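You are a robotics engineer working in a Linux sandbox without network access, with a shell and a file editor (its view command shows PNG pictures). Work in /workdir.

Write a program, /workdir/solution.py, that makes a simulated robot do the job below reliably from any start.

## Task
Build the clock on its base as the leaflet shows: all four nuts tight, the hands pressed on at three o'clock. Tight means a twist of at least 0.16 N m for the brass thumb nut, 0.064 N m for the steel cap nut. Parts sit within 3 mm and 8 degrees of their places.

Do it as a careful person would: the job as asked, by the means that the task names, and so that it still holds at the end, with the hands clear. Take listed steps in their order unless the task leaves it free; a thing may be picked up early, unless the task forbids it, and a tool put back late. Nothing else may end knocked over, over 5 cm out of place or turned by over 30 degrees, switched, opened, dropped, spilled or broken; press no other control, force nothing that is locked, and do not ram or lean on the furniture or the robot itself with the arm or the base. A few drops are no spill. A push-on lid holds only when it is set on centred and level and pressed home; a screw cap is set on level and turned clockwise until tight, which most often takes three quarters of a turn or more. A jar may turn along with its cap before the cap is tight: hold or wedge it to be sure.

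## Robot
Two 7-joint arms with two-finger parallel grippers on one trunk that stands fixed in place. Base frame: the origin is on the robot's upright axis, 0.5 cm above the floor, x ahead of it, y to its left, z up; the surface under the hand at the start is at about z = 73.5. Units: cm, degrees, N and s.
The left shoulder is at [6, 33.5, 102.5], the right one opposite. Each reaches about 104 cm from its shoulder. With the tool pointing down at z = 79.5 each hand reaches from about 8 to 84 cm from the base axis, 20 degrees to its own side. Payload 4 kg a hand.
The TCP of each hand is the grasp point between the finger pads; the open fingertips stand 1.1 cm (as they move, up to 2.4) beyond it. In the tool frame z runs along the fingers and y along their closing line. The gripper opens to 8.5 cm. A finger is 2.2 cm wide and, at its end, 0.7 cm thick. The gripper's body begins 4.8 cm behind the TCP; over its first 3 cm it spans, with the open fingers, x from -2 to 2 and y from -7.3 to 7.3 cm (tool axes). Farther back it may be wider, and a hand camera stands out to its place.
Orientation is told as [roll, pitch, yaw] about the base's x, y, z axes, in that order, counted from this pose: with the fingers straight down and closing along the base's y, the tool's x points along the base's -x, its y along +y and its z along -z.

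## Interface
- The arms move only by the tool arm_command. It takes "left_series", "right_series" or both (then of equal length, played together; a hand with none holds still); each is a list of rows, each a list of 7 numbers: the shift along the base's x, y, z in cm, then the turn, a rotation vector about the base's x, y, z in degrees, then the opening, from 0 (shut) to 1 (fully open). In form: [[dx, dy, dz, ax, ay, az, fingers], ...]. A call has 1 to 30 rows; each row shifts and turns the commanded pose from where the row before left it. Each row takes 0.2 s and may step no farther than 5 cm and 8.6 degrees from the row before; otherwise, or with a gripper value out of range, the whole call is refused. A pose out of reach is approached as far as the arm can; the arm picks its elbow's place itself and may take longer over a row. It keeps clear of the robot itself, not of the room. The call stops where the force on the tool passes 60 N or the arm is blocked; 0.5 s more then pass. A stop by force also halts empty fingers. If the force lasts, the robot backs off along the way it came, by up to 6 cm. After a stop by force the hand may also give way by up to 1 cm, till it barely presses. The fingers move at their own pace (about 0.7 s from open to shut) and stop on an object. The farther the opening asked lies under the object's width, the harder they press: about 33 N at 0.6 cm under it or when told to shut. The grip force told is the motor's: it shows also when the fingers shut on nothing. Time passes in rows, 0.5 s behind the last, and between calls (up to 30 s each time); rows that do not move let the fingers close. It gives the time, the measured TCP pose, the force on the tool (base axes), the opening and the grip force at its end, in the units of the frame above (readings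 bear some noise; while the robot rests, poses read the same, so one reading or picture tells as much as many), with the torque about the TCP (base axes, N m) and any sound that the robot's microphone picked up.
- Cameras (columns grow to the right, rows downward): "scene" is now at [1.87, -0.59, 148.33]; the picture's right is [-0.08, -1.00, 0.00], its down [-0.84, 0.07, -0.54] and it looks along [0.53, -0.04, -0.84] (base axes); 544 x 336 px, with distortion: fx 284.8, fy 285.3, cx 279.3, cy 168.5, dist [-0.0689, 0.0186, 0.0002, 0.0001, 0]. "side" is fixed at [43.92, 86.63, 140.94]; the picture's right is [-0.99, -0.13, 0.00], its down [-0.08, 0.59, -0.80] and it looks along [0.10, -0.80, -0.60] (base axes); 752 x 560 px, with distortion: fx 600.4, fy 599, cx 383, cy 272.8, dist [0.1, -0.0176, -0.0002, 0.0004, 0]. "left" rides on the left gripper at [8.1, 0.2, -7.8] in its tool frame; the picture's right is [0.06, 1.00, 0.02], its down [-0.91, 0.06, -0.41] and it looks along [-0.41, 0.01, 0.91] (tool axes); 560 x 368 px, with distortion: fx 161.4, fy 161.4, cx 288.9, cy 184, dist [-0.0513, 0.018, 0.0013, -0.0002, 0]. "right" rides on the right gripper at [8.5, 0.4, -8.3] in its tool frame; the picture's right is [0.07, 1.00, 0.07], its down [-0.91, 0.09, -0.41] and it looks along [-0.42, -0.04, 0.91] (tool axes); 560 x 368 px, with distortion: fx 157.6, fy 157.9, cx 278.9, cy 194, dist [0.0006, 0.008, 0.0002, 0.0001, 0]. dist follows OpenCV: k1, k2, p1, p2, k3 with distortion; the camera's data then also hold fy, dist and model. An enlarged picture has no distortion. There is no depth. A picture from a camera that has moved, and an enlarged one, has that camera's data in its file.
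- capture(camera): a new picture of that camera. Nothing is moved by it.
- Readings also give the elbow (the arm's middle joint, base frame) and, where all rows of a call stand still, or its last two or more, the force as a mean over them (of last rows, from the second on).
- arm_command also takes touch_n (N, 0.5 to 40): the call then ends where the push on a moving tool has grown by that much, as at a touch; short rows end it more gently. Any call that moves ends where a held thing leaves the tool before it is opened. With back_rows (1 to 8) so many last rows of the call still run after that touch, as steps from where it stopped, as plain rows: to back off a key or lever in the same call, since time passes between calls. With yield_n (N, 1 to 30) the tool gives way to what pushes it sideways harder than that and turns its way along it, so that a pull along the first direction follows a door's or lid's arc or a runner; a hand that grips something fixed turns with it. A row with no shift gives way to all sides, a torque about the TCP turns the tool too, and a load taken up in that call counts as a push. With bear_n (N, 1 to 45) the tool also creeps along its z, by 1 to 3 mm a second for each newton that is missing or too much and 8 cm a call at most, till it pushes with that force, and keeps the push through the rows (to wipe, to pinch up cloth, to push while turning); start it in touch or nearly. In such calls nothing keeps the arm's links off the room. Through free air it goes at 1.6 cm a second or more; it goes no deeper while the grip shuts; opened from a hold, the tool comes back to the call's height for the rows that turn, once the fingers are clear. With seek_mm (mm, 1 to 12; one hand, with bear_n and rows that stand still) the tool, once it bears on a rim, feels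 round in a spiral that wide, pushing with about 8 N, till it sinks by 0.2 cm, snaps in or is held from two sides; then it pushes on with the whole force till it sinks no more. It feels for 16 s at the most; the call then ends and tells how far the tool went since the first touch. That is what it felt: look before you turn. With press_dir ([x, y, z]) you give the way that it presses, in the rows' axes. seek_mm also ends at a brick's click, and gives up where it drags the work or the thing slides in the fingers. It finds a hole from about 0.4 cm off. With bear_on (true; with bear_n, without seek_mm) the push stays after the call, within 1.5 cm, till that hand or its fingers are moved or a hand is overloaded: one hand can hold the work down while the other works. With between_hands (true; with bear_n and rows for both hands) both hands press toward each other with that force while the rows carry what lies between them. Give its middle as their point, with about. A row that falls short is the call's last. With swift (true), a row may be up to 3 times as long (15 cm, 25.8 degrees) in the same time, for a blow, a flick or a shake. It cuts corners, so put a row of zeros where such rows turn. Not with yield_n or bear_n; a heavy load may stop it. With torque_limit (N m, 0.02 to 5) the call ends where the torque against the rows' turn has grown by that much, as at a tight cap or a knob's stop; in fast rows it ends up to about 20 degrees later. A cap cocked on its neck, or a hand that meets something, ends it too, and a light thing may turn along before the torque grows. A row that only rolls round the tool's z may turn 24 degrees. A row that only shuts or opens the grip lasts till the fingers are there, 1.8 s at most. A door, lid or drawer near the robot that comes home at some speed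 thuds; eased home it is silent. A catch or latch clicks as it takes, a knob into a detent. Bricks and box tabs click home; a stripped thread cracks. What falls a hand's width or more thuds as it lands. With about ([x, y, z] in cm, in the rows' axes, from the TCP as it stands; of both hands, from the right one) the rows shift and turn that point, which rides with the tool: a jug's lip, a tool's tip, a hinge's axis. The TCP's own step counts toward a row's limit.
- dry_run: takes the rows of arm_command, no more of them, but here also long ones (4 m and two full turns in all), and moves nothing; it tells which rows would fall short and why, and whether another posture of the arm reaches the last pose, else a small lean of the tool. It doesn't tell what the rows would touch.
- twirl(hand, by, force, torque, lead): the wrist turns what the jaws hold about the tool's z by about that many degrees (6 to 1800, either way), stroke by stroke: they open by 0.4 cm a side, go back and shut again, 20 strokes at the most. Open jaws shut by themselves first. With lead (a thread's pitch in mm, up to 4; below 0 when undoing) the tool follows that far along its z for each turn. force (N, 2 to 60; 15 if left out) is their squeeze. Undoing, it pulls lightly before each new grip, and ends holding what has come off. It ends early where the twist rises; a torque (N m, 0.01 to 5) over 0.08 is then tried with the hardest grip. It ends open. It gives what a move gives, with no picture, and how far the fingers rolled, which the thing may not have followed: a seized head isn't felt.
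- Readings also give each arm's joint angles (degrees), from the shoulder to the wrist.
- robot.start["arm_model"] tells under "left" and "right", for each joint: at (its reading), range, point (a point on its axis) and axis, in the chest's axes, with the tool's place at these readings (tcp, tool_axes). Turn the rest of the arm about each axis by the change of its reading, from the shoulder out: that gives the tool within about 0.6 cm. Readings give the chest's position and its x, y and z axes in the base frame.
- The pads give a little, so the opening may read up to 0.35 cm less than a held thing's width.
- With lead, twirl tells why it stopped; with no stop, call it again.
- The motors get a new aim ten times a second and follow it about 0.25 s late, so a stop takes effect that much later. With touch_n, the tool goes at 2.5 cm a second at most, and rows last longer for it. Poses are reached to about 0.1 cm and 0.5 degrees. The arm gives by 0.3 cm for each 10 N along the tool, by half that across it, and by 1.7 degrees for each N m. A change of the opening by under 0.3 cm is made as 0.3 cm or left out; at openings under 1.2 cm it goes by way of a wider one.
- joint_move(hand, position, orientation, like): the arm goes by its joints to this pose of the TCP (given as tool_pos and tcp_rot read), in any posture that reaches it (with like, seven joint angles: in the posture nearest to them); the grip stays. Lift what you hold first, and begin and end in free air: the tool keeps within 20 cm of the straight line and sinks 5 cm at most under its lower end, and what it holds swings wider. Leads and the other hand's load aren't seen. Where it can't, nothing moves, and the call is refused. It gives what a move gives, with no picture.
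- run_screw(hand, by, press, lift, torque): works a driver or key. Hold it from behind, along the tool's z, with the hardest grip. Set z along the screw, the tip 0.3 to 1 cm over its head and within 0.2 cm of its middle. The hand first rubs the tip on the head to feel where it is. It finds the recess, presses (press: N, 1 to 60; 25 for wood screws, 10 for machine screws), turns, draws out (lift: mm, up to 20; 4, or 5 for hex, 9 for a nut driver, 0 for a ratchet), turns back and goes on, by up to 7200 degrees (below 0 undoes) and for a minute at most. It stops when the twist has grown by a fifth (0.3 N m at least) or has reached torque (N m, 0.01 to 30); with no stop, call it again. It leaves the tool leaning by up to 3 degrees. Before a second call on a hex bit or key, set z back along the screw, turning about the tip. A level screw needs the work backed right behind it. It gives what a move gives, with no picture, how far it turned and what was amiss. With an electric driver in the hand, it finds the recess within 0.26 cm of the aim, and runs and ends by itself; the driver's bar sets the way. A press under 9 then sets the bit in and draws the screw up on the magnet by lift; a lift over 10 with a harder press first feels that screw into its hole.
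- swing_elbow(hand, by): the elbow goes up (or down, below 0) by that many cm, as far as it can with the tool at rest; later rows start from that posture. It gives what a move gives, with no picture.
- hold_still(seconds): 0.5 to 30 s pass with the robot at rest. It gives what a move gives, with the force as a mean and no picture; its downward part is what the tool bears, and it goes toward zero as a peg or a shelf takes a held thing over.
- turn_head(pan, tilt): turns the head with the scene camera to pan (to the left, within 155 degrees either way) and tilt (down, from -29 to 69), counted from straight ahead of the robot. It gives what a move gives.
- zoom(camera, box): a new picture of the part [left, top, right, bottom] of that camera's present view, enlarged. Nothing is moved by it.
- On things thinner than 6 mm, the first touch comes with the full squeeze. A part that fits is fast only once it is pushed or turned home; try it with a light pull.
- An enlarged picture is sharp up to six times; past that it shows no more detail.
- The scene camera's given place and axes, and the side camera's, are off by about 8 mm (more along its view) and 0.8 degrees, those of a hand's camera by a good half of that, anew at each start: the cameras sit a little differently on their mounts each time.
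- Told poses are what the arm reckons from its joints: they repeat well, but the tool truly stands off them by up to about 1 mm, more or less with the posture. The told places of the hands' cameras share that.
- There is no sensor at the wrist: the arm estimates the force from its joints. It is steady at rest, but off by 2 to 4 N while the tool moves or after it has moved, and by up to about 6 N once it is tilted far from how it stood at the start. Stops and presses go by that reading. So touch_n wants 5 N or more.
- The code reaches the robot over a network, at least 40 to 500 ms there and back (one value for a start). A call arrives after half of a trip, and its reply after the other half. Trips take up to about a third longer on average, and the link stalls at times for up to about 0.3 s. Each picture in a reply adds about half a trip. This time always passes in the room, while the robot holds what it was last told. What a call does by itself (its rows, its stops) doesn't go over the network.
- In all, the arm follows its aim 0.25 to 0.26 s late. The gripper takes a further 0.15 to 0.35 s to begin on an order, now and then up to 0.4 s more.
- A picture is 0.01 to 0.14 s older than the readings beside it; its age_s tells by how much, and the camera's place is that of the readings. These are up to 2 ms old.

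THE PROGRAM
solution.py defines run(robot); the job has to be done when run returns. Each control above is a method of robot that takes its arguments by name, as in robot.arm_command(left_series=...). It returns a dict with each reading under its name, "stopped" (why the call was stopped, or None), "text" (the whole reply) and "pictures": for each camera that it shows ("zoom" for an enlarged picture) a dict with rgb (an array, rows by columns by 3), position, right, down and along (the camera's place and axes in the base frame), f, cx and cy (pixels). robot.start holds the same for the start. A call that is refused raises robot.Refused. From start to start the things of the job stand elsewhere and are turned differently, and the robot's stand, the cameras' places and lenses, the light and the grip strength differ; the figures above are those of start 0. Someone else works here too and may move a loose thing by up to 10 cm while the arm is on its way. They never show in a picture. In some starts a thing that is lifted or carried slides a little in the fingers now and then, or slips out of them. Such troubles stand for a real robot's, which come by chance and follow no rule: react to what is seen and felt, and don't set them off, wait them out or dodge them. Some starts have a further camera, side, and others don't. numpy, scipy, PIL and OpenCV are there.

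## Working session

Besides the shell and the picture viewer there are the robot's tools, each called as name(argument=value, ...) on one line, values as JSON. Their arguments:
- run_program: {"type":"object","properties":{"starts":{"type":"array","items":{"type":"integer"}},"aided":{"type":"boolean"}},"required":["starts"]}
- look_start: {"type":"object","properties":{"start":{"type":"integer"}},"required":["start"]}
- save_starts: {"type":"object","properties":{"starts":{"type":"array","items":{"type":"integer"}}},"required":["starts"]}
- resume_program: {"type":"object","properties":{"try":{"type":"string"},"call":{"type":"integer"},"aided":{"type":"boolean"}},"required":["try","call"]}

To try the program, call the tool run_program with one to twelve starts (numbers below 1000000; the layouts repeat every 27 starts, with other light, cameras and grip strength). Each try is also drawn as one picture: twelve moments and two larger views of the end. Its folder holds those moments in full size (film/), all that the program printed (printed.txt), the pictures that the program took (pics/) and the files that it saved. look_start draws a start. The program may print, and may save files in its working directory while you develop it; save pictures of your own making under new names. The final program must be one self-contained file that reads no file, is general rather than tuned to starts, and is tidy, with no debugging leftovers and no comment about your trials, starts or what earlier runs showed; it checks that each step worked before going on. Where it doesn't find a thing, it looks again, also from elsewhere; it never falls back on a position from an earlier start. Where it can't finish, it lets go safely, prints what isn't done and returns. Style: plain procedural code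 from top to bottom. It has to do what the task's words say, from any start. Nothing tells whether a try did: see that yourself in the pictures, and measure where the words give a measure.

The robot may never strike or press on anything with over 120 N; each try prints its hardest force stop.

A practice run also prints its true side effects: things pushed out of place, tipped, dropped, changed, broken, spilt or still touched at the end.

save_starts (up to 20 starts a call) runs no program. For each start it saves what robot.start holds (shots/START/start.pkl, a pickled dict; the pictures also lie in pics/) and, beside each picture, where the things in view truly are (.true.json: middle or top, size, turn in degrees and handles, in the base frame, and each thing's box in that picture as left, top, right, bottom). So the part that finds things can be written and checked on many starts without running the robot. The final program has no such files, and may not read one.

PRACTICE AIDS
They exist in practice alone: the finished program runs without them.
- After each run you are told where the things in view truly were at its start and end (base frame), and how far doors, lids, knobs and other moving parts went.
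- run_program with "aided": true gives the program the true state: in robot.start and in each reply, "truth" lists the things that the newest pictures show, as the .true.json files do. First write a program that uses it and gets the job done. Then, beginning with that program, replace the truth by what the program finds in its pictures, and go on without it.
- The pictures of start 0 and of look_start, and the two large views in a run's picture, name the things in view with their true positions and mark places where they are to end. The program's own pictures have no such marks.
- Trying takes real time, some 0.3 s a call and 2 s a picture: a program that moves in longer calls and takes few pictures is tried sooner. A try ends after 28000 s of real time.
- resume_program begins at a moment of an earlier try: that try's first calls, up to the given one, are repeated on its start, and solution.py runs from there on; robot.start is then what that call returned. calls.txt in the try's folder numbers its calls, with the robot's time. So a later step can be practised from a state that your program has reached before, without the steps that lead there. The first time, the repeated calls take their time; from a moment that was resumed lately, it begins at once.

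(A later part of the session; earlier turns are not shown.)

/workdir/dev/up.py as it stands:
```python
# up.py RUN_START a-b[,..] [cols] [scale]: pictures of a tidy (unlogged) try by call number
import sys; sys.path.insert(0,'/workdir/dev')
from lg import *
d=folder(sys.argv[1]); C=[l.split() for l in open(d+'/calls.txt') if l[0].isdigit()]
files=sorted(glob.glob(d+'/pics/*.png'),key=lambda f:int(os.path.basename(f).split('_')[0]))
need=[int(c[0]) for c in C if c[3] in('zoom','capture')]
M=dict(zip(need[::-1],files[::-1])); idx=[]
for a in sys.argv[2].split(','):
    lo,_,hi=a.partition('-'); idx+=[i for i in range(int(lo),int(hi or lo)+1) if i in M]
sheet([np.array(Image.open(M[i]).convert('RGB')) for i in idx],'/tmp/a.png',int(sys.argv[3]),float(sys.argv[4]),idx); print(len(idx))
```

```bash
cd /workdir; python3 dev/odd.py 45; grep -h " HAND " runs/045_*/notes.txt | awk '{printf "%s/%s ", $4, $5}'; echo; for r in runs/045_*; do awk '/== cap/{exit} /== hour hand/{f=1} f&&/ press |>>.*(snap|pop)|lowered/{ if ($3=="press") printf "p%s ", $4; else if ($3=="lowered") printf "L%s ", $4; else printf "%s ", $5}' $r/notes.txt | tr -d "\n']"; echo -n "| "; done
```

```text
378  | minute hand centre #913 seek gate1 | cap nut centre #967 seek gate1
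389  | anchor anchor #259 RELAY x.56 again | bridge centre #403 seek gate1 ROCK | hour hand centre #935 gate1
390  | bell bell #327 gate1 | thumb nut bell #649 SLIP LOST x.78 again | minute hand centre #925 RELAY x.59 again
391  | centre wheel centre #166 SLIP
392  | dial centre #753 RELAY x.86 again
393 
394  | thumb nut nine #531 gate1
395  | dial centre #819 SLIP LOST x.87 again | minute hand centre #967 gate1
396  | anchor anchor #258 RELAY x.65 again LOST x.6 again | bridge centre #419 ROCK
397  | bell bell #305 LOST x.73 again | hour hand centre #919 PUSH | minute hand centre #929 RELAY x.76 again gate1
398  | bell bell #319 seek gate1
399  | escape wheel escape #253 seek gate1 | thumb nut three #538 PUSH | hour wheel centre #917 SLIP LOST x.56 again
0.51/-0.87 0.58/-0.4 0.55/0.46 0.6/-1.14 0.55/0.08 0.61/0.41 0.51/1.9 0.58/2.15 0.54/-0.49 0.55/-0.54 0.51/-0.3 0.52/-0.37 0.52/0.57 0.56/1.4 0.52/-0.59 0.57/2.54 0.55/-1.96 0.59/1.74 0.56/-0.04 0.61/2.46 0.55/0.67 0.6/1.83 0.54/0.53 0.6/1.27 
L-0.03 p12 snap p22 L-0.25 p12 snap p22 | L-0.03 p12 snap p22 L-0.01 snap p12 | L1.35 p12 snap p22 L0.08 snap p12 | L1.33 p12 snap p22 L-0.01 p12 snap p22 | L-0.01 snap p12 L-0.0 snap p12 | L0.02 snap p12 L0.01 snap p12 | L0.06 p12 snap p22 L-0.0 snap p12 | L-0.0 p12 snap p22 L1.31 p12 snap p22 | L-0.03 p12 snap p22 L-0.06 p12 snap p22 | L0.0 p12 snap p22 L0.38 p12 snap p22 | L0.04 p12 snap p22 L0.02 p12 snap p22 | L0.04 p12 snap p22 L-0.01 p12 snap p22 | 
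```

```bash
cd /workdir && python3 dev/final.py && cp solution.py dev/final_046.py && python3 -c "import solution" && grep -nE "open\(|pickle|truth|note\(|print\(" solution.py
```

```text
2019 lines
2019:    print('The clock is not finished: ' + '; '.join(job.faults) + '.' if job.faults else 'The clock is built.')
```

run_program(starts=[400,401,402,403,404,405,406,407,408,409,410,411])

```text
start 400: the program ran to its end; ended at 2210 s after 1166 calls; force stops 0; side effects: none; picture: runs/046_start400/film.png
truly, at the start (base frame, cm): clock base middle [72.0, 9.7, 79.9], turned -79.0 degrees; spring barrel middle [62.3, 29.7, 74.6], turned -92.0 degrees; centre wheel middle [62.1, 49.2, 75.6], turned 140.0 degrees; copper third wheel middle [66.3, 39.0, 74.9], turned -3.0 degrees; steel escape wheel middle [60.0, 57.2, 74.8], turned 98.0 degrees; black anchor middle [58.4, -2.6, 74.3], turned 165.0 degrees; brass bridge middle [53.3, 17.3, 75.0], turned 82.0 degrees; clock bell middle [55.0, 38.0, 74.6], turned 152.0 degrees; small hour wheel middle [61.5, -27.5, 74.4], turned 12.0 degrees; dial ring middle [81.4, -25.8, 74.3], turned 6.0 degrees; brass thumb nut middle [52.5, -5.5, 74.1], turned -103.0 degrees; brass thumb nut middle [72.6, 54.8, 74.1], turned 180.0 degrees; brass thumb nut middle [65.2, -16.2, 74.1], turned 150.0 degrees; short hour hand middle [77.2, -40.1, 74.0], turned -159.0 degrees; long minute hand middle [57.0, -29.8, 74.0], turned 52.0 degrees; steel cap nut middle [83.6, 34.9, 74.3], turned -70.0 degrees
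truly, at the end (base frame, cm): clock base middle [71.9, 9.7, 79.9], turned -80.0 degrees; spring barrel middle [71.1, 14.1, 76.9], turned -121.0 degrees; centre wheel middle [71.9, 9.7, 78.0], turned 89.0 degrees; copper third wheel middle [72.6, 6.2, 79.3], turned 66.0 degrees; steel escape wheel middle [73.2, 2.9, 79.8], turned 41.0 degrees; black anchor middle [73.6, 0.5, 80.2], turned -76.0 degrees; brass bridge middle [72.0, 9.7, 81.4], turned 100.0 degrees; clock bell middle [74.9, 21.0, 79.1], turned 88.0 degrees; small hour wheel middle [72.0, 9.8, 82.5], turned 83.0 degrees; dial ring middle [71.9, 9.7, 82.1], turned -80.0 degrees; brass thumb nut middle [69.8, 21.3, 82.2], turned -62.0 degrees; brass thumb nut middle [74.9, 21.0, 80.7], turned 151.0 degrees; brass thumb nut middle [74.1, -1.9, 82.2], turned 158.0 degrees; short hour hand middle [72.3, 7.6, 83.8], turned -79.0 degrees; long minute hand middle [75.1, 10.3, 84.7], turned -80.0 degrees; steel cap nut middle [71.9, 9.7, 85.8], turned -87.0 degrees
The clock is built.

start 401: the program ran to its end; ended at 2158 s after 1093 calls; force stops 0; side effects: none; picture: runs/046_start401/film.png
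truly, at the start (base frame, cm): clock base middle [65.5, 20.4, 81.0], turned -81.0 degrees; spring barrel middle [51.4, 46.2, 75.7], turned 50.0 degrees; centre wheel middle [40.5, 51.8, 76.7], turned 102.0 degrees; copper third wheel middle [60.1, 55.7, 77.0], turned 56.0 degrees; steel escape wheel middle [71.4, 58.2, 75.9], turned -25.0 degrees; black anchor middle [58.0, -6.6, 75.5], turned -175.0 degrees; brass bridge middle [45.5, 25.5, 76.2], turned -72.0 degrees; clock bell middle [48.0, 69.7, 75.8], turned -104.0 degrees; small hour wheel middle [41.0, 45.4, 75.5], turned 99.0 degrees; dial ring middle [77.8, -3.5, 75.5], turned -159.0 degrees; brass thumb nut middle [50.5, 5.8, 75.3], turned 11.0 degrees; brass thumb nut middle [55.7, 3.8, 75.3], turned -14.0 degrees; brass thumb nut middle [57.2, -12.1, 75.3], turned -81.0 degrees; short hour hand middle [59.3, -19.1, 75.2], turned -7.0 degrees; long minute hand middle [73.1, -26.6, 75.2], turned -87.0 degrees; steel cap nut middle [75.2, 31.3, 75.4], turned 43.0 degrees
truly, at the end (base frame, cm): clock base middle [65.5, 20.5, 81.0], turned -81.0 degrees; spring barrel middle [64.9, 24.8, 78.1], turned -1.0 degrees; centre wheel middle [65.6, 20.5, 79.1], turned 72.0 degrees; copper third wheel middle [66.1, 16.9, 80.4], turned -47.0 degrees; steel escape wheel middle [66.6, 13.6, 80.9], turned -93.0 degrees; black anchor middle [67.0, 11.1, 81.3], turned -77.0 degrees; brass bridge middle [65.6, 20.4, 82.6], turned -81.0 degrees; clock bell middle [68.9, 31.6, 80.3], turned -130.0 degrees; small hour wheel middle [65.6, 20.5, 83.6], turned 72.0 degrees; dial ring middle [65.5, 20.5, 83.3], turned -81.0 degrees; brass thumb nut middle [67.4, 8.8, 83.4], turned 1.0 degrees; brass thumb nut middle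 [63.7, 32.1, 83.4], turned 80.0 degrees; brass thumb nut middle [68.9, 31.6, 81.9], turned -57.0 degrees; short hour hand middle [65.9, 18.4, 84.9], turned -81.0 degrees; long minute hand middle [68.7, 21.0, 85.8], turned -80.0 degrees; steel cap nut middle [65.5, 20.5, 87.0], turned -8.0 degrees
The clock is built.

start 402: the program ran to its end; ended at 1939 s after 1124 calls; force stops 0; side effects: none; picture: runs/046_start402/film.png
truly, at the start (base frame, cm): clock base middle [66.2, 3.2, 80.8], turned -101.0 degrees; spring barrel middle [57.1, -25.6, 75.5], turned -161.0 degrees; centre wheel middle [78.1, 33.5, 76.5], turned 77.0 degrees; copper third wheel middle [47.3, 44.9, 75.8], turned 74.0 degrees; steel escape wheel middle [47.5, 27.5, 75.7], turned 179.0 degrees; black anchor middle [50.0, 32.7, 75.3], turned 76.0 degrees; brass bridge middle [50.4, 2.1, 76.0], turned -88.0 degrees; clock bell middle [52.0, 19.5, 75.6], turned 19.0 degrees; small hour wheel middle [63.0, 51.1, 75.3], turned 129.0 degrees; dial ring middle [71.0, -26.4, 75.3], turned 68.0 degrees; brass thumb nut middle [75.0, 52.4, 75.1], turned -65.0 degrees; brass thumb nut middle [68.6, -15.8, 75.1], turned -75.0 degrees; brass thumb nut middle [56.0, -16.4, 75.1], turned -11.0 degrees; short hour hand middle [69.3, -42.9, 75.0], turned -153.0 degrees; long minute hand middle [55.3, -35.8, 75.0], turned -81.0 degrees; steel cap nut middle [49.5, -18.6, 75.2], turned 157.0 degrees
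truly, at the end (base frame, cm): clock base middle [66.1, 3.2, 80.8], turned -101.0 degrees; spring barrel middle [67.0, 7.5, 77.9], turned 148.0 degrees; centre wheel middle [66.1, 3.1, 78.9], turned -32.0 degrees; copper third wheel middle [65.5, -0.4, 80.2], turned -23.0 degrees; steel escape wheel middle [64.9, -3.6, 80.7], turned 158.0 degrees; black anchor middle [64.3, -6.1, 81.2], turned -97.0 degrees; brass bridge middle [66.1, 3.1, 82.4], turned -101.0 degrees; clock bell middle [73.1, 12.5, 80.1], turned 68.0 degrees; small hour wheel middle [66.2, 3.1, 83.4], turned 100.0 degrees; dial ring middle [66.1, 3.2, 83.1], turned -101.0 degrees; brass thumb nut middle [68.3, 14.7, 83.2], turned -170.0 degrees; brass thumb nut middle [73.0, 12.5, 81.7], turned -99.0 degrees; brass thumb nut middle [63.9, -8.4, 83.2], turned -21.0 degrees; short hour hand middle [65.8, 1.1, 84.7], turned -100.0 degrees; long minute hand middle [69.3, 2.6, 85.6], turned -100.0 degrees; steel cap nut middle [66.1, 3.2, 86.8], turned 136.0 degrees
The clock is built.

start 403: the program ran to its end; ended at 2069 s after 1181 calls; force stops 0; side effects: none; picture: runs/046_start403/film.png
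truly, at the start (base frame, cm): clock base middle [45.6, 46.9, 80.0], turned -49.0 degrees; spring barrel middle [22.7, 50.7, 74.7], turned -71.0 degrees; centre wheel middle [9.8, 79.6, 75.7], turned -63.0 degrees; copper third wheel middle [25.8, 91.0, 75.0], turned 78.0 degrees; steel escape wheel middle [33.6, 74.4, 75.9], turned -136.0 degrees; black anchor middle [53.5, 8.2, 74.4], turned -143.0 degrees; brass bridge middle [36.9, 35.8, 75.1], turned 139.0 degrees; clock bell middle [10.4, 70.1, 74.7], turned -172.0 degrees; small hour wheel middle [15.5, 60.0, 74.5], turned 46.0 degrees; dial ring middle [68.2, 25.4, 74.4], turned -21.0 degrees; brass thumb nut middle [39.1, 21.5, 74.2], turned -167.0 degrees; brass thumb nut middle [51.6, 24.8, 74.2], turned -42.0 degrees; brass thumb nut middle [18.4, 71.1, 74.2], turned -95.0 degrees; short hour hand middle [82.4, 30.7, 74.1], turned -154.0 degrees; long minute hand middle [70.3, 6.6, 74.1], turned -91.0 degrees; steel cap nut middle [44.9, 16.0, 74.4], turned -161.0 degrees
truly, at the end (base frame, cm): clock base middle [45.5, 46.9, 80.0], turned -49.0 degrees; spring barrel middle [42.6, 50.3, 77.0], turned -80.0 degrees; centre wheel middle [45.5, 46.9, 78.0], turned -117.0 degrees; copper third wheel middle [47.9, 44.2, 79.3], turned -20.0 degrees; steel escape wheel middle [50.1, 41.7, 79.8], turned 150.0 degrees; black anchor middle [51.6, 39.7, 80.3], turned -45.0 degrees; brass bridge middle [45.5, 46.9, 81.5], turned 130.0 degrees; clock bell middle [42.6, 58.1, 79.2], turned 148.0 degrees; small hour wheel middle [45.5, 46.9, 82.6], turned -164.0 degrees; dial ring middle [45.5, 46.9, 82.2], turned -49.0 degrees; brass thumb nut middle [37.8, 55.8, 82.3], turned 153.0 degrees; brass thumb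 nut middle [53.2, 38.0, 82.3], turned -29.0 degrees; brass thumb nut middle [42.5, 58.1, 80.8], turned 1.0 degrees; short hour hand middle [46.9, 45.3, 83.8], turned -50.0 degrees; long minute hand middle [47.9, 49.0, 84.8], turned -48.0 degrees; steel cap nut middle [45.5, 46.9, 85.9], turned -122.0 degrees
The clock is built.

start 404: the program ran to its end; ended at 2220 s after 1243 calls; force stops 0; side effects: none; picture: runs/046_start404/film.png
truly, at the start (base frame, cm): clock base middle [73.7, 30.3, 81.2], turned -97.0 degrees; spring barrel middle [51.3, 37.3, 75.9], turned -20.0 degrees; centre wheel middle [78.0, 76.7, 76.9], turned 28.0 degrees; copper third wheel middle [69.7, 55.4, 77.2], turned 57.0 degrees; steel escape wheel middle [53.4, 74.0, 76.1], turned -8.0 degrees; black anchor middle [52.8, 58.8, 75.6], turned 47.0 degrees; brass bridge middle [54.6, 15.5, 76.3], turned 111.0 degrees; clock bell middle [48.7, 69.0, 75.9], turned -72.0 degrees; small hour wheel middle [70.1, -5.7, 75.7], turned -22.0 degrees; dial ring middle [84.9, 2.6, 75.6], turned 46.0 degrees; brass thumb nut middle [65.2, 8.5, 75.4], turned 104.0 degrees; brass thumb nut middle [58.7, 70.1, 75.4], turned -74.0 degrees; brass thumb nut middle [71.3, -11.9, 75.4], turned 165.0 degrees; short hour hand middle [61.4, -13.1, 75.3], turned -25.0 degrees; long minute hand middle [78.0, -16.1, 75.3], turned -99.0 degrees; steel cap nut middle [58.9, -2.8, 75.6], turned 88.0 degrees
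truly, at the end (base frame, cm): clock base middle [73.7, 30.3, 81.2], turned -97.0 degrees; spring barrel middle [74.3, 34.7, 78.2], turned 3.0 degrees; centre wheel middle [73.7, 30.3, 79.3], turned 49.0 degrees; copper third wheel middle [73.3, 26.7, 80.6], turned 98.0 degrees; steel escape wheel middle [72.8, 23.5, 81.1], turned -109.0 degrees; black anchor middle [72.5, 21.0, 81.5], turned -94.0 degrees; brass bridge middle [73.8, 30.4, 82.7], turned -98.0 degrees; clock bell middle [80.0, 40.0, 80.4], turned -109.0 degrees; small hour wheel middle [73.7, 30.3, 83.8], turned 1.0 degrees; dial ring middle [84.9, 2.6, 75.6], turned 46.0 degrees; brass thumb nut middle [75.2, 42.0, 83.5], turned 100.0 degrees; brass thumb nut middle [72.2, 18.6, 83.5], turned -152.0 degrees; brass thumb nut middle [80.0, 40.1, 82.0], turned 178.0 degrees; short hour hand middle [61.4, -13.1, 75.3], turned -25.0 degrees; long minute hand middle [78.0, -16.1, 75.3], turned -99.0 degrees; steel cap nut middle [58.9, -2.8, 75.6], turned 88.0 degrees
The clock is not finished: the dial could not be set on its pin; still to be fitted: dial, hour hand, minute hand, cap nut.

start 405: the program ran to its end; ended at 1990 s after 1135 calls; force stops 0; side effects: none; picture: runs/046_start405/film.png
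truly, at the start (base frame, cm): clock base middle [52.3, -4.9, 80.0], turned 92.0 degrees; spring barrel middle [47.5, 21.1, 74.7], turned -146.0 degrees; centre wheel middle [62.6, 44.2, 75.7], turned 162.0 degrees; copper third wheel middle [74.1, 34.2, 75.1], turned 156.0 degrees; steel escape wheel middle [40.1, 20.3, 74.9], turned 160.0 degrees; black anchor middle [35.0, 13.1, 74.5], turned 121.0 degrees; brass bridge middle [37.7, -13.6, 75.2], turned 102.0 degrees; clock bell middle [44.5, 42.0, 74.8], turned -99.0 degrees; small hour wheel middle [28.2, -22.8, 74.5], turned -80.0 degrees; dial ring middle [61.9, -35.7, 74.5], turned -105.0 degrees; brass thumb nut middle [44.5, -23.4, 74.3], turned -113.0 degrees; brass thumb nut middle [51.8, -28.8, 74.3], turned -22.0 degrees; brass thumb nut middle [43.0, -38.5, 74.3], turned -46.0 degrees; short hour hand middle [66.0, -51.1, 74.2], turned -35.0 degrees; long minute hand middle [33.9, -40.2, 74.2], turned 64.0 degrees; steel cap nut middle [42.8, 29.6, 74.4], turned 51.0 degrees
truly, at the end (base frame, cm): clock base middle [52.2, -4.8, 80.0], turned 92.0 degrees; spring barrel middle [52.3, -9.3, 77.1], turned -165.0 degrees; centre wheel middle [52.2, -4.8, 78.1], turned 103.0 degrees; copper third wheel middle [52.1, -1.2, 79.4], turned 87.0 degrees; steel escape wheel middle [52.0, 2.1, 79.9], turned 151.0 degrees; black anchor middle [51.9, 4.6, 80.4], turned 93.0 degrees; brass bridge middle [52.2, -4.9, 81.6], turned 91.0 degrees; clock bell middle [47.5, -15.6, 79.3], turned -157.0 degrees; small hour wheel middle [52.2, -4.9, 82.6], turned -149.0 degrees; dial ring middle [52.2, -4.8, 82.3], turned 92.0 degrees; brass thumb nut middle [52.5, -16.6, 82.4], turned 165.0 degrees; brass thumb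 nut middle [51.8, 6.9, 82.4], turned -4.0 degrees; brass thumb nut middle [47.5, -15.5, 80.9], turned -29.0 degrees; short hour hand middle [52.1, -2.7, 83.9], turned 92.0 degrees; long minute hand middle [49.0, -4.9, 84.8], turned 91.0 degrees; steel cap nut middle [52.2, -4.8, 86.0], turned 13.0 degrees
The clock is built.

start 406: the program ran to its end; ended at 2287 s after 1155 calls; force stops 0; side effects: none; picture: runs/046_start406/film.png
truly, at the start (base frame, cm): clock base middle [67.3, 13.9, 80.7], turned -73.0 degrees; spring barrel middle [46.7, 35.1, 75.4], turned -20.0 degrees; centre wheel middle [62.4, 53.8, 77.4], turned -122.0 degrees; copper third wheel middle [45.1, 13.5, 75.7], turned 112.0 degrees; steel escape wheel middle [54.5, 51.0, 75.6], turned 1.0 degrees; black anchor middle [84.6, 20.7, 75.2], turned 101.0 degrees; brass bridge middle [52.0, 9.2, 75.9], turned -73.0 degrees; clock bell middle [57.8, -21.6, 75.5], turned 19.0 degrees; small hour wheel middle [46.3, 2.0, 75.2], turned 26.0 degrees; dial ring middle [75.9, -18.3, 75.2], turned -68.0 degrees; brass thumb nut middle [75.6, 50.6, 75.0], turned -56.0 degrees; brass thumb nut middle [51.0, -20.5, 75.0], turned -109.0 degrees; brass thumb nut middle [62.2, -28.9, 75.0], turned -129.0 degrees; short hour hand middle [55.9, -28.3, 74.9], turned 113.0 degrees; long minute hand middle [89.6, -27.6, 74.9], turned -114.0 degrees; steel cap nut middle [45.6, 42.8, 75.1], turned -105.0 degrees
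truly, at the end (base frame, cm): clock base middle [67.3, 13.9, 80.7], turned -73.0 degrees; spring barrel middle [66.0, 18.2, 77.8], turned -42.0 degrees; centre wheel middle [67.3, 13.9, 78.8], turned 170.0 degrees; copper third wheel middle [68.4, 10.4, 80.1], turned 91.0 degrees; steel escape wheel middle [69.3, 7.3, 80.6], turned -58.0 degrees; black anchor middle [70.0, 4.9, 81.1], turned -69.0 degrees; brass bridge middle [67.4, 13.9, 82.3], turned -73.0 degrees; clock bell middle [69.0, 25.4, 80.0], turned 66.0 degrees; small hour wheel middle [67.4, 14.0, 83.3], turned 62.0 degrees; dial ring middle [67.3, 13.9, 83.0], turned -73.0 degrees; brass thumb nut middle [70.8, 2.6, 83.1], turned -97.0 degrees; brass thumb nut middle [63.9, 25.2, 83.1], turned -44.0 degrees; brass thumb nut middle [69.1, 25.4, 81.6], turned -156.0 degrees; short hour hand middle [67.9, 11.9, 84.6], turned -74.0 degrees; long minute hand middle [70.4, 14.9, 85.5], turned -72.0 degrees; steel cap nut middle [67.3, 13.9, 86.7], turned -128.0 degrees
The clock is built.

start 407: the program ran to its end; ended at 2207 s after 1234 calls; force stops 0; side effects: none; picture: runs/046_start407/film.png
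truly, at the start (base frame, cm): clock base middle [73.5, -14.8, 81.1], turned -86.0 degrees; spring barrel middle [59.7, 24.1, 75.8], turned 56.0 degrees; centre wheel middle [78.8, 10.2, 77.8], turned 23.0 degrees; copper third wheel middle [90.0, 22.4, 76.1], turned -35.0 degrees; steel escape wheel middle [77.8, 21.6, 77.0], turned 6.0 degrees; black anchor middle [60.5, -27.3, 75.6], turned -47.0 degrees; brass bridge middle [54.4, -11.5, 76.3], turned 71.0 degrees; clock bell middle [57.7, 8.8, 75.9], turned 88.0 degrees; small hour wheel middle [69.5, 10.3, 75.6], turned -32.0 degrees; dial ring middle [76.4, -40.3, 75.6], turned -95.0 degrees; brass thumb nut middle [60.8, -41.6, 75.4], turned -59.0 degrees; brass thumb nut middle [67.3, 39.2, 75.4], turned 104.0 degrees; brass thumb nut middle [52.4, -30.8, 75.4], turned 47.0 degrees; short hour hand middle [58.0, -52.9, 75.3], turned 17.0 degrees; long minute hand middle [77.0, -51.6, 75.3], turned -85.0 degrees; steel cap nut middle [53.6, -34.5, 75.5], turned 127.0 degrees
truly, at the end (base frame, cm): clock base middle [73.4, -14.8, 81.1], turned -86.0 degrees; spring barrel middle [73.1, -10.4, 78.2], turned -70.0 degrees; centre wheel middle [73.4, -14.8, 79.2], turned -114.0 degrees; copper third wheel middle [73.7, -18.4, 80.5], turned -7.0 degrees; steel escape wheel middle [73.9, -21.7, 81.0], turned 21.0 degrees; black anchor middle [74.1, -24.2, 81.4], turned -85.0 degrees; brass bridge middle [73.5, -14.9, 82.7], turned 94.0 degrees; clock bell middle [77.7, -3.9, 80.4], turned 32.0 degrees; small hour wheel middle [73.4, -14.8, 83.7], turned -64.0 degrees; dial ring middle [73.4, -14.8, 83.4], turned -86.0 degrees; brass thumb nut middle [74.3, -26.6, 83.5], turned -67.0 degrees; brass thumb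 nut middle [77.7, -4.0, 82.0], turned 28.0 degrees; brass thumb nut middle [72.6, -3.0, 83.5], turned -8.0 degrees; short hour hand middle [73.6, -16.9, 85.0], turned -86.0 degrees; long minute hand middle [76.7, -14.6, 85.9], turned -87.0 degrees; steel cap nut middle [73.4, -14.8, 87.1], turned 101.0 degrees
The clock is built.

start 408: the program ran to its end; ended at 2091 s after 1276 calls; force stops 0; side effects: none; picture: runs/046_start408/film.png
truly, at the start (base frame, cm): clock base middle [73.8, -4.5, 79.4], turned -103.0 degrees; spring barrel middle [59.2, 15.2, 74.1], turned 145.0 degrees; centre wheel middle [73.4, 42.3, 75.1], turned 51.0 degrees; copper third wheel middle [73.6, 26.2, 75.4], turned 46.0 degrees; steel escape wheel middle [83.1, 33.9, 74.3], turned 44.0 degrees; black anchor middle [48.7, -34.0, 73.9], turned -52.0 degrees; brass bridge middle [55.4, -3.8, 74.6], turned 94.0 degrees; clock bell middle [55.1, 27.5, 74.2], turned 154.0 degrees; small hour wheel middle [46.0, -28.7, 73.9], turned 153.0 degrees; dial ring middle [67.4, -34.5, 73.9], turned -91.0 degrees; brass thumb nut middle [54.6, 41.5, 73.7], turned 23.0 degrees; brass thumb nut middle [54.3, -28.7, 73.7], turned -72.0 degrees; brass thumb nut middle [50.0, -15.5, 73.7], turned -67.0 degrees; short hour hand middle [51.6, -42.0, 73.6], turned -31.0 degrees; long minute hand middle [65.2, -55.4, 73.6], turned -95.0 degrees; steel cap nut middle [48.1, 1.3, 73.8], turned -166.0 degrees
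truly, at the end (base frame, cm): clock base middle [73.7, -4.4, 79.4], turned -102.0 degrees; spring barrel middle [74.6, -0.1, 76.5], turned 146.0 degrees; centre wheel middle [73.7, -4.4, 77.5], turned 52.0 degrees; copper third wheel middle [72.9, -8.0, 78.8], turned 92.0 degrees; steel escape wheel middle [72.2, -11.2, 79.3], turned 33.0 degrees; black anchor middle [71.6, -13.6, 79.8], turned -98.0 degrees; brass bridge middle [73.7, -4.5, 81.0], turned 78.0 degrees; clock bell middle [80.8, 4.8, 78.7], turned 82.0 degrees; small hour wheel middle [73.7, -4.4, 82.0], turned 81.0 degrees; dial ring middle [73.7, -4.4, 81.7], turned -102.0 degrees; brass thumb nut middle [76.2, 7.1, 81.8], turned -120.0 degrees; brass thumb nut middle [80.8, 4.8, 80.3], turned -42.0 degrees; brass thumb nut middle [71.2, -16.0, 81.8], turned -80.0 degrees; short hour hand middle [73.2, -6.5, 83.3], turned -102.0 degrees; long minute hand middle [76.8, -5.1, 84.2], turned -102.0 degrees; steel cap nut middle [73.7, -4.4, 85.4], turned -148.0 degrees
The clock is built.

start 409: the program ran to its end; ended at 1913 s after 1100 calls; force stops 0; side effects: none; picture: runs/046_start409/film.png
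truly, at the start (base frame, cm): clock base middle [65.3, 19.1, 80.4], turned -78.0 degrees; spring barrel middle [54.4, 41.9, 75.1], turned -163.0 degrees; centre wheel middle [75.1, 54.2, 76.1], turned 98.0 degrees; copper third wheel middle [45.4, 45.3, 75.4], turned -114.0 degrees; steel escape wheel middle [76.8, 38.9, 75.3], turned 171.0 degrees; black anchor middle [57.6, -0.2, 74.9], turned 77.0 degrees; brass bridge middle [52.0, 19.7, 75.6], turned -83.0 degrees; clock bell middle [51.1, -7.6, 75.2], turned -153.0 degrees; small hour wheel middle [44.1, 22.4, 74.9], turned 128.0 degrees; dial ring middle [77.2, -6.0, 74.9], turned 17.0 degrees; brass thumb nut middle [47.6, 8.1, 74.7], turned -19.0 degrees; brass thumb nut middle [39.8, 53.4, 74.7], turned -71.0 degrees; brass thumb nut middle [56.9, -6.6, 74.7], turned 138.0 degrees; short hour hand middle [57.1, -13.8, 74.6], turned -4.0 degrees; long minute hand middle [62.9, -22.6, 74.6], turned -25.0 degrees; steel cap nut middle [55.1, 58.9, 74.8], turned -47.0 degrees
truly, at the end (base frame, cm): clock base middle [65.3, 19.1, 80.4], turned -78.0 degrees; spring barrel middle [64.4, 23.5, 77.5], turned 159.0 degrees; centre wheel middle [65.3, 19.1, 78.5], turned 46.0 degrees; copper third wheel middle [66.0, 15.6, 79.8], turned 174.0 degrees; steel escape wheel middle [66.8, 12.4, 80.3], turned 121.0 degrees; black anchor middle [67.3, 9.9, 80.8], turned -77.0 degrees; brass bridge middle [65.2, 19.1, 82.0], turned 102.0 degrees; clock bell middle [68.1, 30.4, 79.7], turned -101.0 degrees; small hour wheel middle [65.2, 19.2, 83.0], turned 161.0 degrees; dial ring middle [65.3, 19.1, 82.7], turned -78.0 degrees; brass thumb nut middle [62.8, 30.7, 82.8], turned 7.0 degrees; brass thumb nut middle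 [67.8, 7.6, 82.8], turned -140.0 degrees; brass thumb nut middle [68.0, 30.5, 81.3], turned 175.0 degrees; short hour hand middle [65.7, 17.1, 84.3], turned -78.0 degrees; long minute hand middle [68.4, 19.9, 85.2], turned -76.0 degrees; steel cap nut middle [65.3, 19.1, 86.4], turned -45.0 degrees
The clock is built.

start 410: the program ran to its end; ended at 2823 s after 1369 calls; force stops 0; side effects: none; picture: runs/046_start410/film.png
truly, at the start (base frame, cm): clock base middle [78.2, -9.7, 80.0], turned -112.0 degrees; spring barrel middle [61.7, 20.0, 74.7], turned -16.0 degrees; centre wheel middle [87.8, 18.7, 75.7], turned 13.0 degrees; copper third wheel middle [66.3, 31.5, 75.0], turned 170.0 degrees; steel escape wheel middle [58.1, 28.5, 74.9], turned -75.0 degrees; black anchor middle [54.0, -37.7, 74.5], turned 95.0 degrees; brass bridge middle [53.7, -8.9, 75.2], turned 81.0 degrees; clock bell middle [71.3, 19.1, 74.8], turned 69.0 degrees; small hour wheel middle [75.1, 36.6, 74.5], turned 176.0 degrees; dial ring middle [73.4, -36.2, 74.5], turned -85.0 degrees; brass thumb nut middle [55.2, -26.7, 74.3], turned -35.0 degrees; brass thumb nut middle [49.8, -28.1, 74.3], turned 106.0 degrees; brass thumb nut middle [60.5, -46.6, 74.3], turned -30.0 degrees; short hour hand middle [61.6, -38.2, 74.2], turned 84.0 degrees; long minute hand middle [46.1, -49.0, 74.2], turned 67.0 degrees; steel cap nut middle [55.1, 7.9, 74.4], turned -86.0 degrees
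truly, at the end (base frame, cm): clock base middle [78.1, -9.6, 80.0], turned -111.0 degrees; spring barrel middle [79.7, -5.4, 77.1], turned -85.0 degrees; centre wheel middle [78.1, -9.6, 78.1], turned 2.0 degrees; copper third wheel middle [76.8, -12.9, 79.4], turned 120.0 degrees; steel escape wheel middle [75.6, -16.0, 79.9], turned -77.0 degrees; black anchor middle [74.6, -18.3, 80.3], turned -110.0 degrees; brass bridge middle [78.1, -9.6, 81.6], turned 69.0 degrees; clock bell middle [86.6, -1.6, 79.3], turned 87.0 degrees; small hour wheel middle [78.1, -9.6, 82.6], turned 115.0 degrees; dial ring middle [78.1, -9.6, 82.3], turned -111.0 degrees; brass thumb nut middle [73.8, -20.6, 82.4], turned -46.0 degrees; brass thumb nut middle [82.4, 1.4, 82.4], turned 157.0 degrees; brass thumb nut middle [86.6, -1.6, 80.9], turned 63.0 degrees; short hour hand middle [77.3, -11.5, 83.9], turned -111.0 degrees; long minute hand middle [81.0, -11.0, 84.8], turned -116.0 degrees; steel cap nut middle [78.1, -9.6, 86.0], turned -111.0 degrees
The clock is built.

start 411: the program ran to its end; ended at 2234 s after 1121 calls; force stops 0; side effects: none; picture: runs/046_start411/film.png
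truly, at the start (base frame, cm): clock base middle [65.7, 13.3, 80.0], turned -68.0 degrees; spring barrel middle [50.4, 35.9, 74.8], turned -55.0 degrees; centre wheel middle [61.9, 41.8, 76.8], turned -180.0 degrees; copper third wheel middle [61.0, 34.7, 76.1], turned -150.0 degrees; steel escape wheel middle [68.6, 53.8, 75.0], turned -92.0 degrees; black anchor middle [56.3, 61.8, 74.5], turned -40.0 degrees; brass bridge middle [46.9, 9.6, 75.2], turned 96.0 degrees; clock bell middle [43.0, 51.3, 74.8], turned -114.0 degrees; small hour wheel middle [55.4, -18.1, 74.6], turned 61.0 degrees; dial ring middle [79.9, -13.1, 74.5], turned -86.0 degrees; brass thumb nut middle [63.0, -8.7, 74.3], turned 24.0 degrees; brass thumb nut middle [63.0, -17.6, 74.3], turned -65.0 degrees; brass thumb nut middle [37.5, 41.5, 74.3], turned 66.0 degrees; short hour hand middle [61.6, -31.9, 74.2], turned 31.0 degrees; long minute hand middle [78.9, -27.6, 74.2], turned -154.0 degrees; steel cap nut middle [49.2, -15.2, 74.5], turned -98.0 degrees
truly, at the end (base frame, cm): clock base middle [65.6, 13.3, 80.0], turned -68.0 degrees; spring barrel middle [63.9, 17.5, 77.1], turned -71.0 degrees; centre wheel middle [65.6, 13.4, 78.1], turned 124.0 degrees; copper third wheel middle [67.0, 10.0, 79.4], turned 163.0 degrees; steel escape wheel middle [68.3, 6.9, 79.9], turned 127.0 degrees; black anchor middle [69.2, 4.6, 80.4], turned -66.0 degrees; brass bridge middle [65.6, 13.4, 81.6], turned 112.0 degrees; clock bell middle [66.2, 24.9, 79.3], turned -148.0 degrees; small hour wheel middle [65.6, 13.3, 82.7], turned 73.0 degrees; dial ring middle [65.6, 13.3, 82.3], turned -68.0 degrees; brass thumb nut middle [70.1, 2.4, 82.4], turned 30.0 degrees; brass thumb nut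 middle [66.2, 25.0, 80.9], turned -56.0 degrees; brass thumb nut middle [61.1, 24.3, 82.4], turned 30.0 degrees; short hour hand middle [66.4, 11.4, 83.9], turned -68.0 degrees; long minute hand middle [68.6, 14.6, 84.9], turned -67.0 degrees; steel cap nut middle [65.6, 13.3, 86.0], turned -78.0 degrees
The clock is built.
```

```bash
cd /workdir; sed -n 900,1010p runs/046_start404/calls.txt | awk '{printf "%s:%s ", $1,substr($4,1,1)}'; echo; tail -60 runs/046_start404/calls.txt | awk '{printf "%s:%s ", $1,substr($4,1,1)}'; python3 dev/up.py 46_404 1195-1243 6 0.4
```

```text
900:z 901:a 902:a 903:z 904:a 905:a 906:t 907:c 908:z 909:z 910:z 911:z 912:z 913:z 914:z 915:z 916:z 917:z 918:z 919:a 920:a 921:z 922:a 923:z 924:a 925:z 926:a 927:z 928:z 929:a 930:a 931:z 932:a 933:a 934:t 935:c 936:z 937:z 938:z 939:z 940:z 941:z 942:z 943:z 944:z 945:z 946:z 947:z 948:z 949:a 950:a 951:z 952:a 953:z 954:a 955:z 956:a 957:z 958:z 959:a 960:a 961:z 962:a 963:a 964:t 965:c 966:z 967:z 968:z 969:z 970:z 971:z 972:z 973:z 974:z 975:z 976:z 977:a 978:a 979:z 980:a 981:z 982:a 983:z 984:a 985:z 986:z 987:a 988:a 989:z 990:a 991:a 992:t 993:c 994:z 995:z 996:z 997:z 998:z 999:z 1000:z 1001:z 1002:z 1003:z 1004:z 1005:z 1006:z 1007:a 1008:a 1009:z 1010:a 
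1184:z 1185:a 1186:a 1187:z 1188:a 1189:a 1190:t 1191:c 1192:z 1193:z 1194:z 1195:z 1196:z 1197:z 1198:z 1199:z 1200:z 1201:z 1202:z 1203:z 1204:z 1205:a 1206:a 1207:z 1208:a 1209:z 1210:a 1211:z 1212:a 1213:z 1214:z 1215:a 1216:a 1217:z 1218:a 1219:a 1220:t 1221:c 1222:z 1223:z 1224:z 1225:z 1226:z 1227:z 1228:z 1229:z 1230:z 1231:z 1232:z 1233:z 1234:z 1235:a 1236:a 1237:z 1238:a 1239:z 1240:a 1241:z 1242:a 1243:a 33
```

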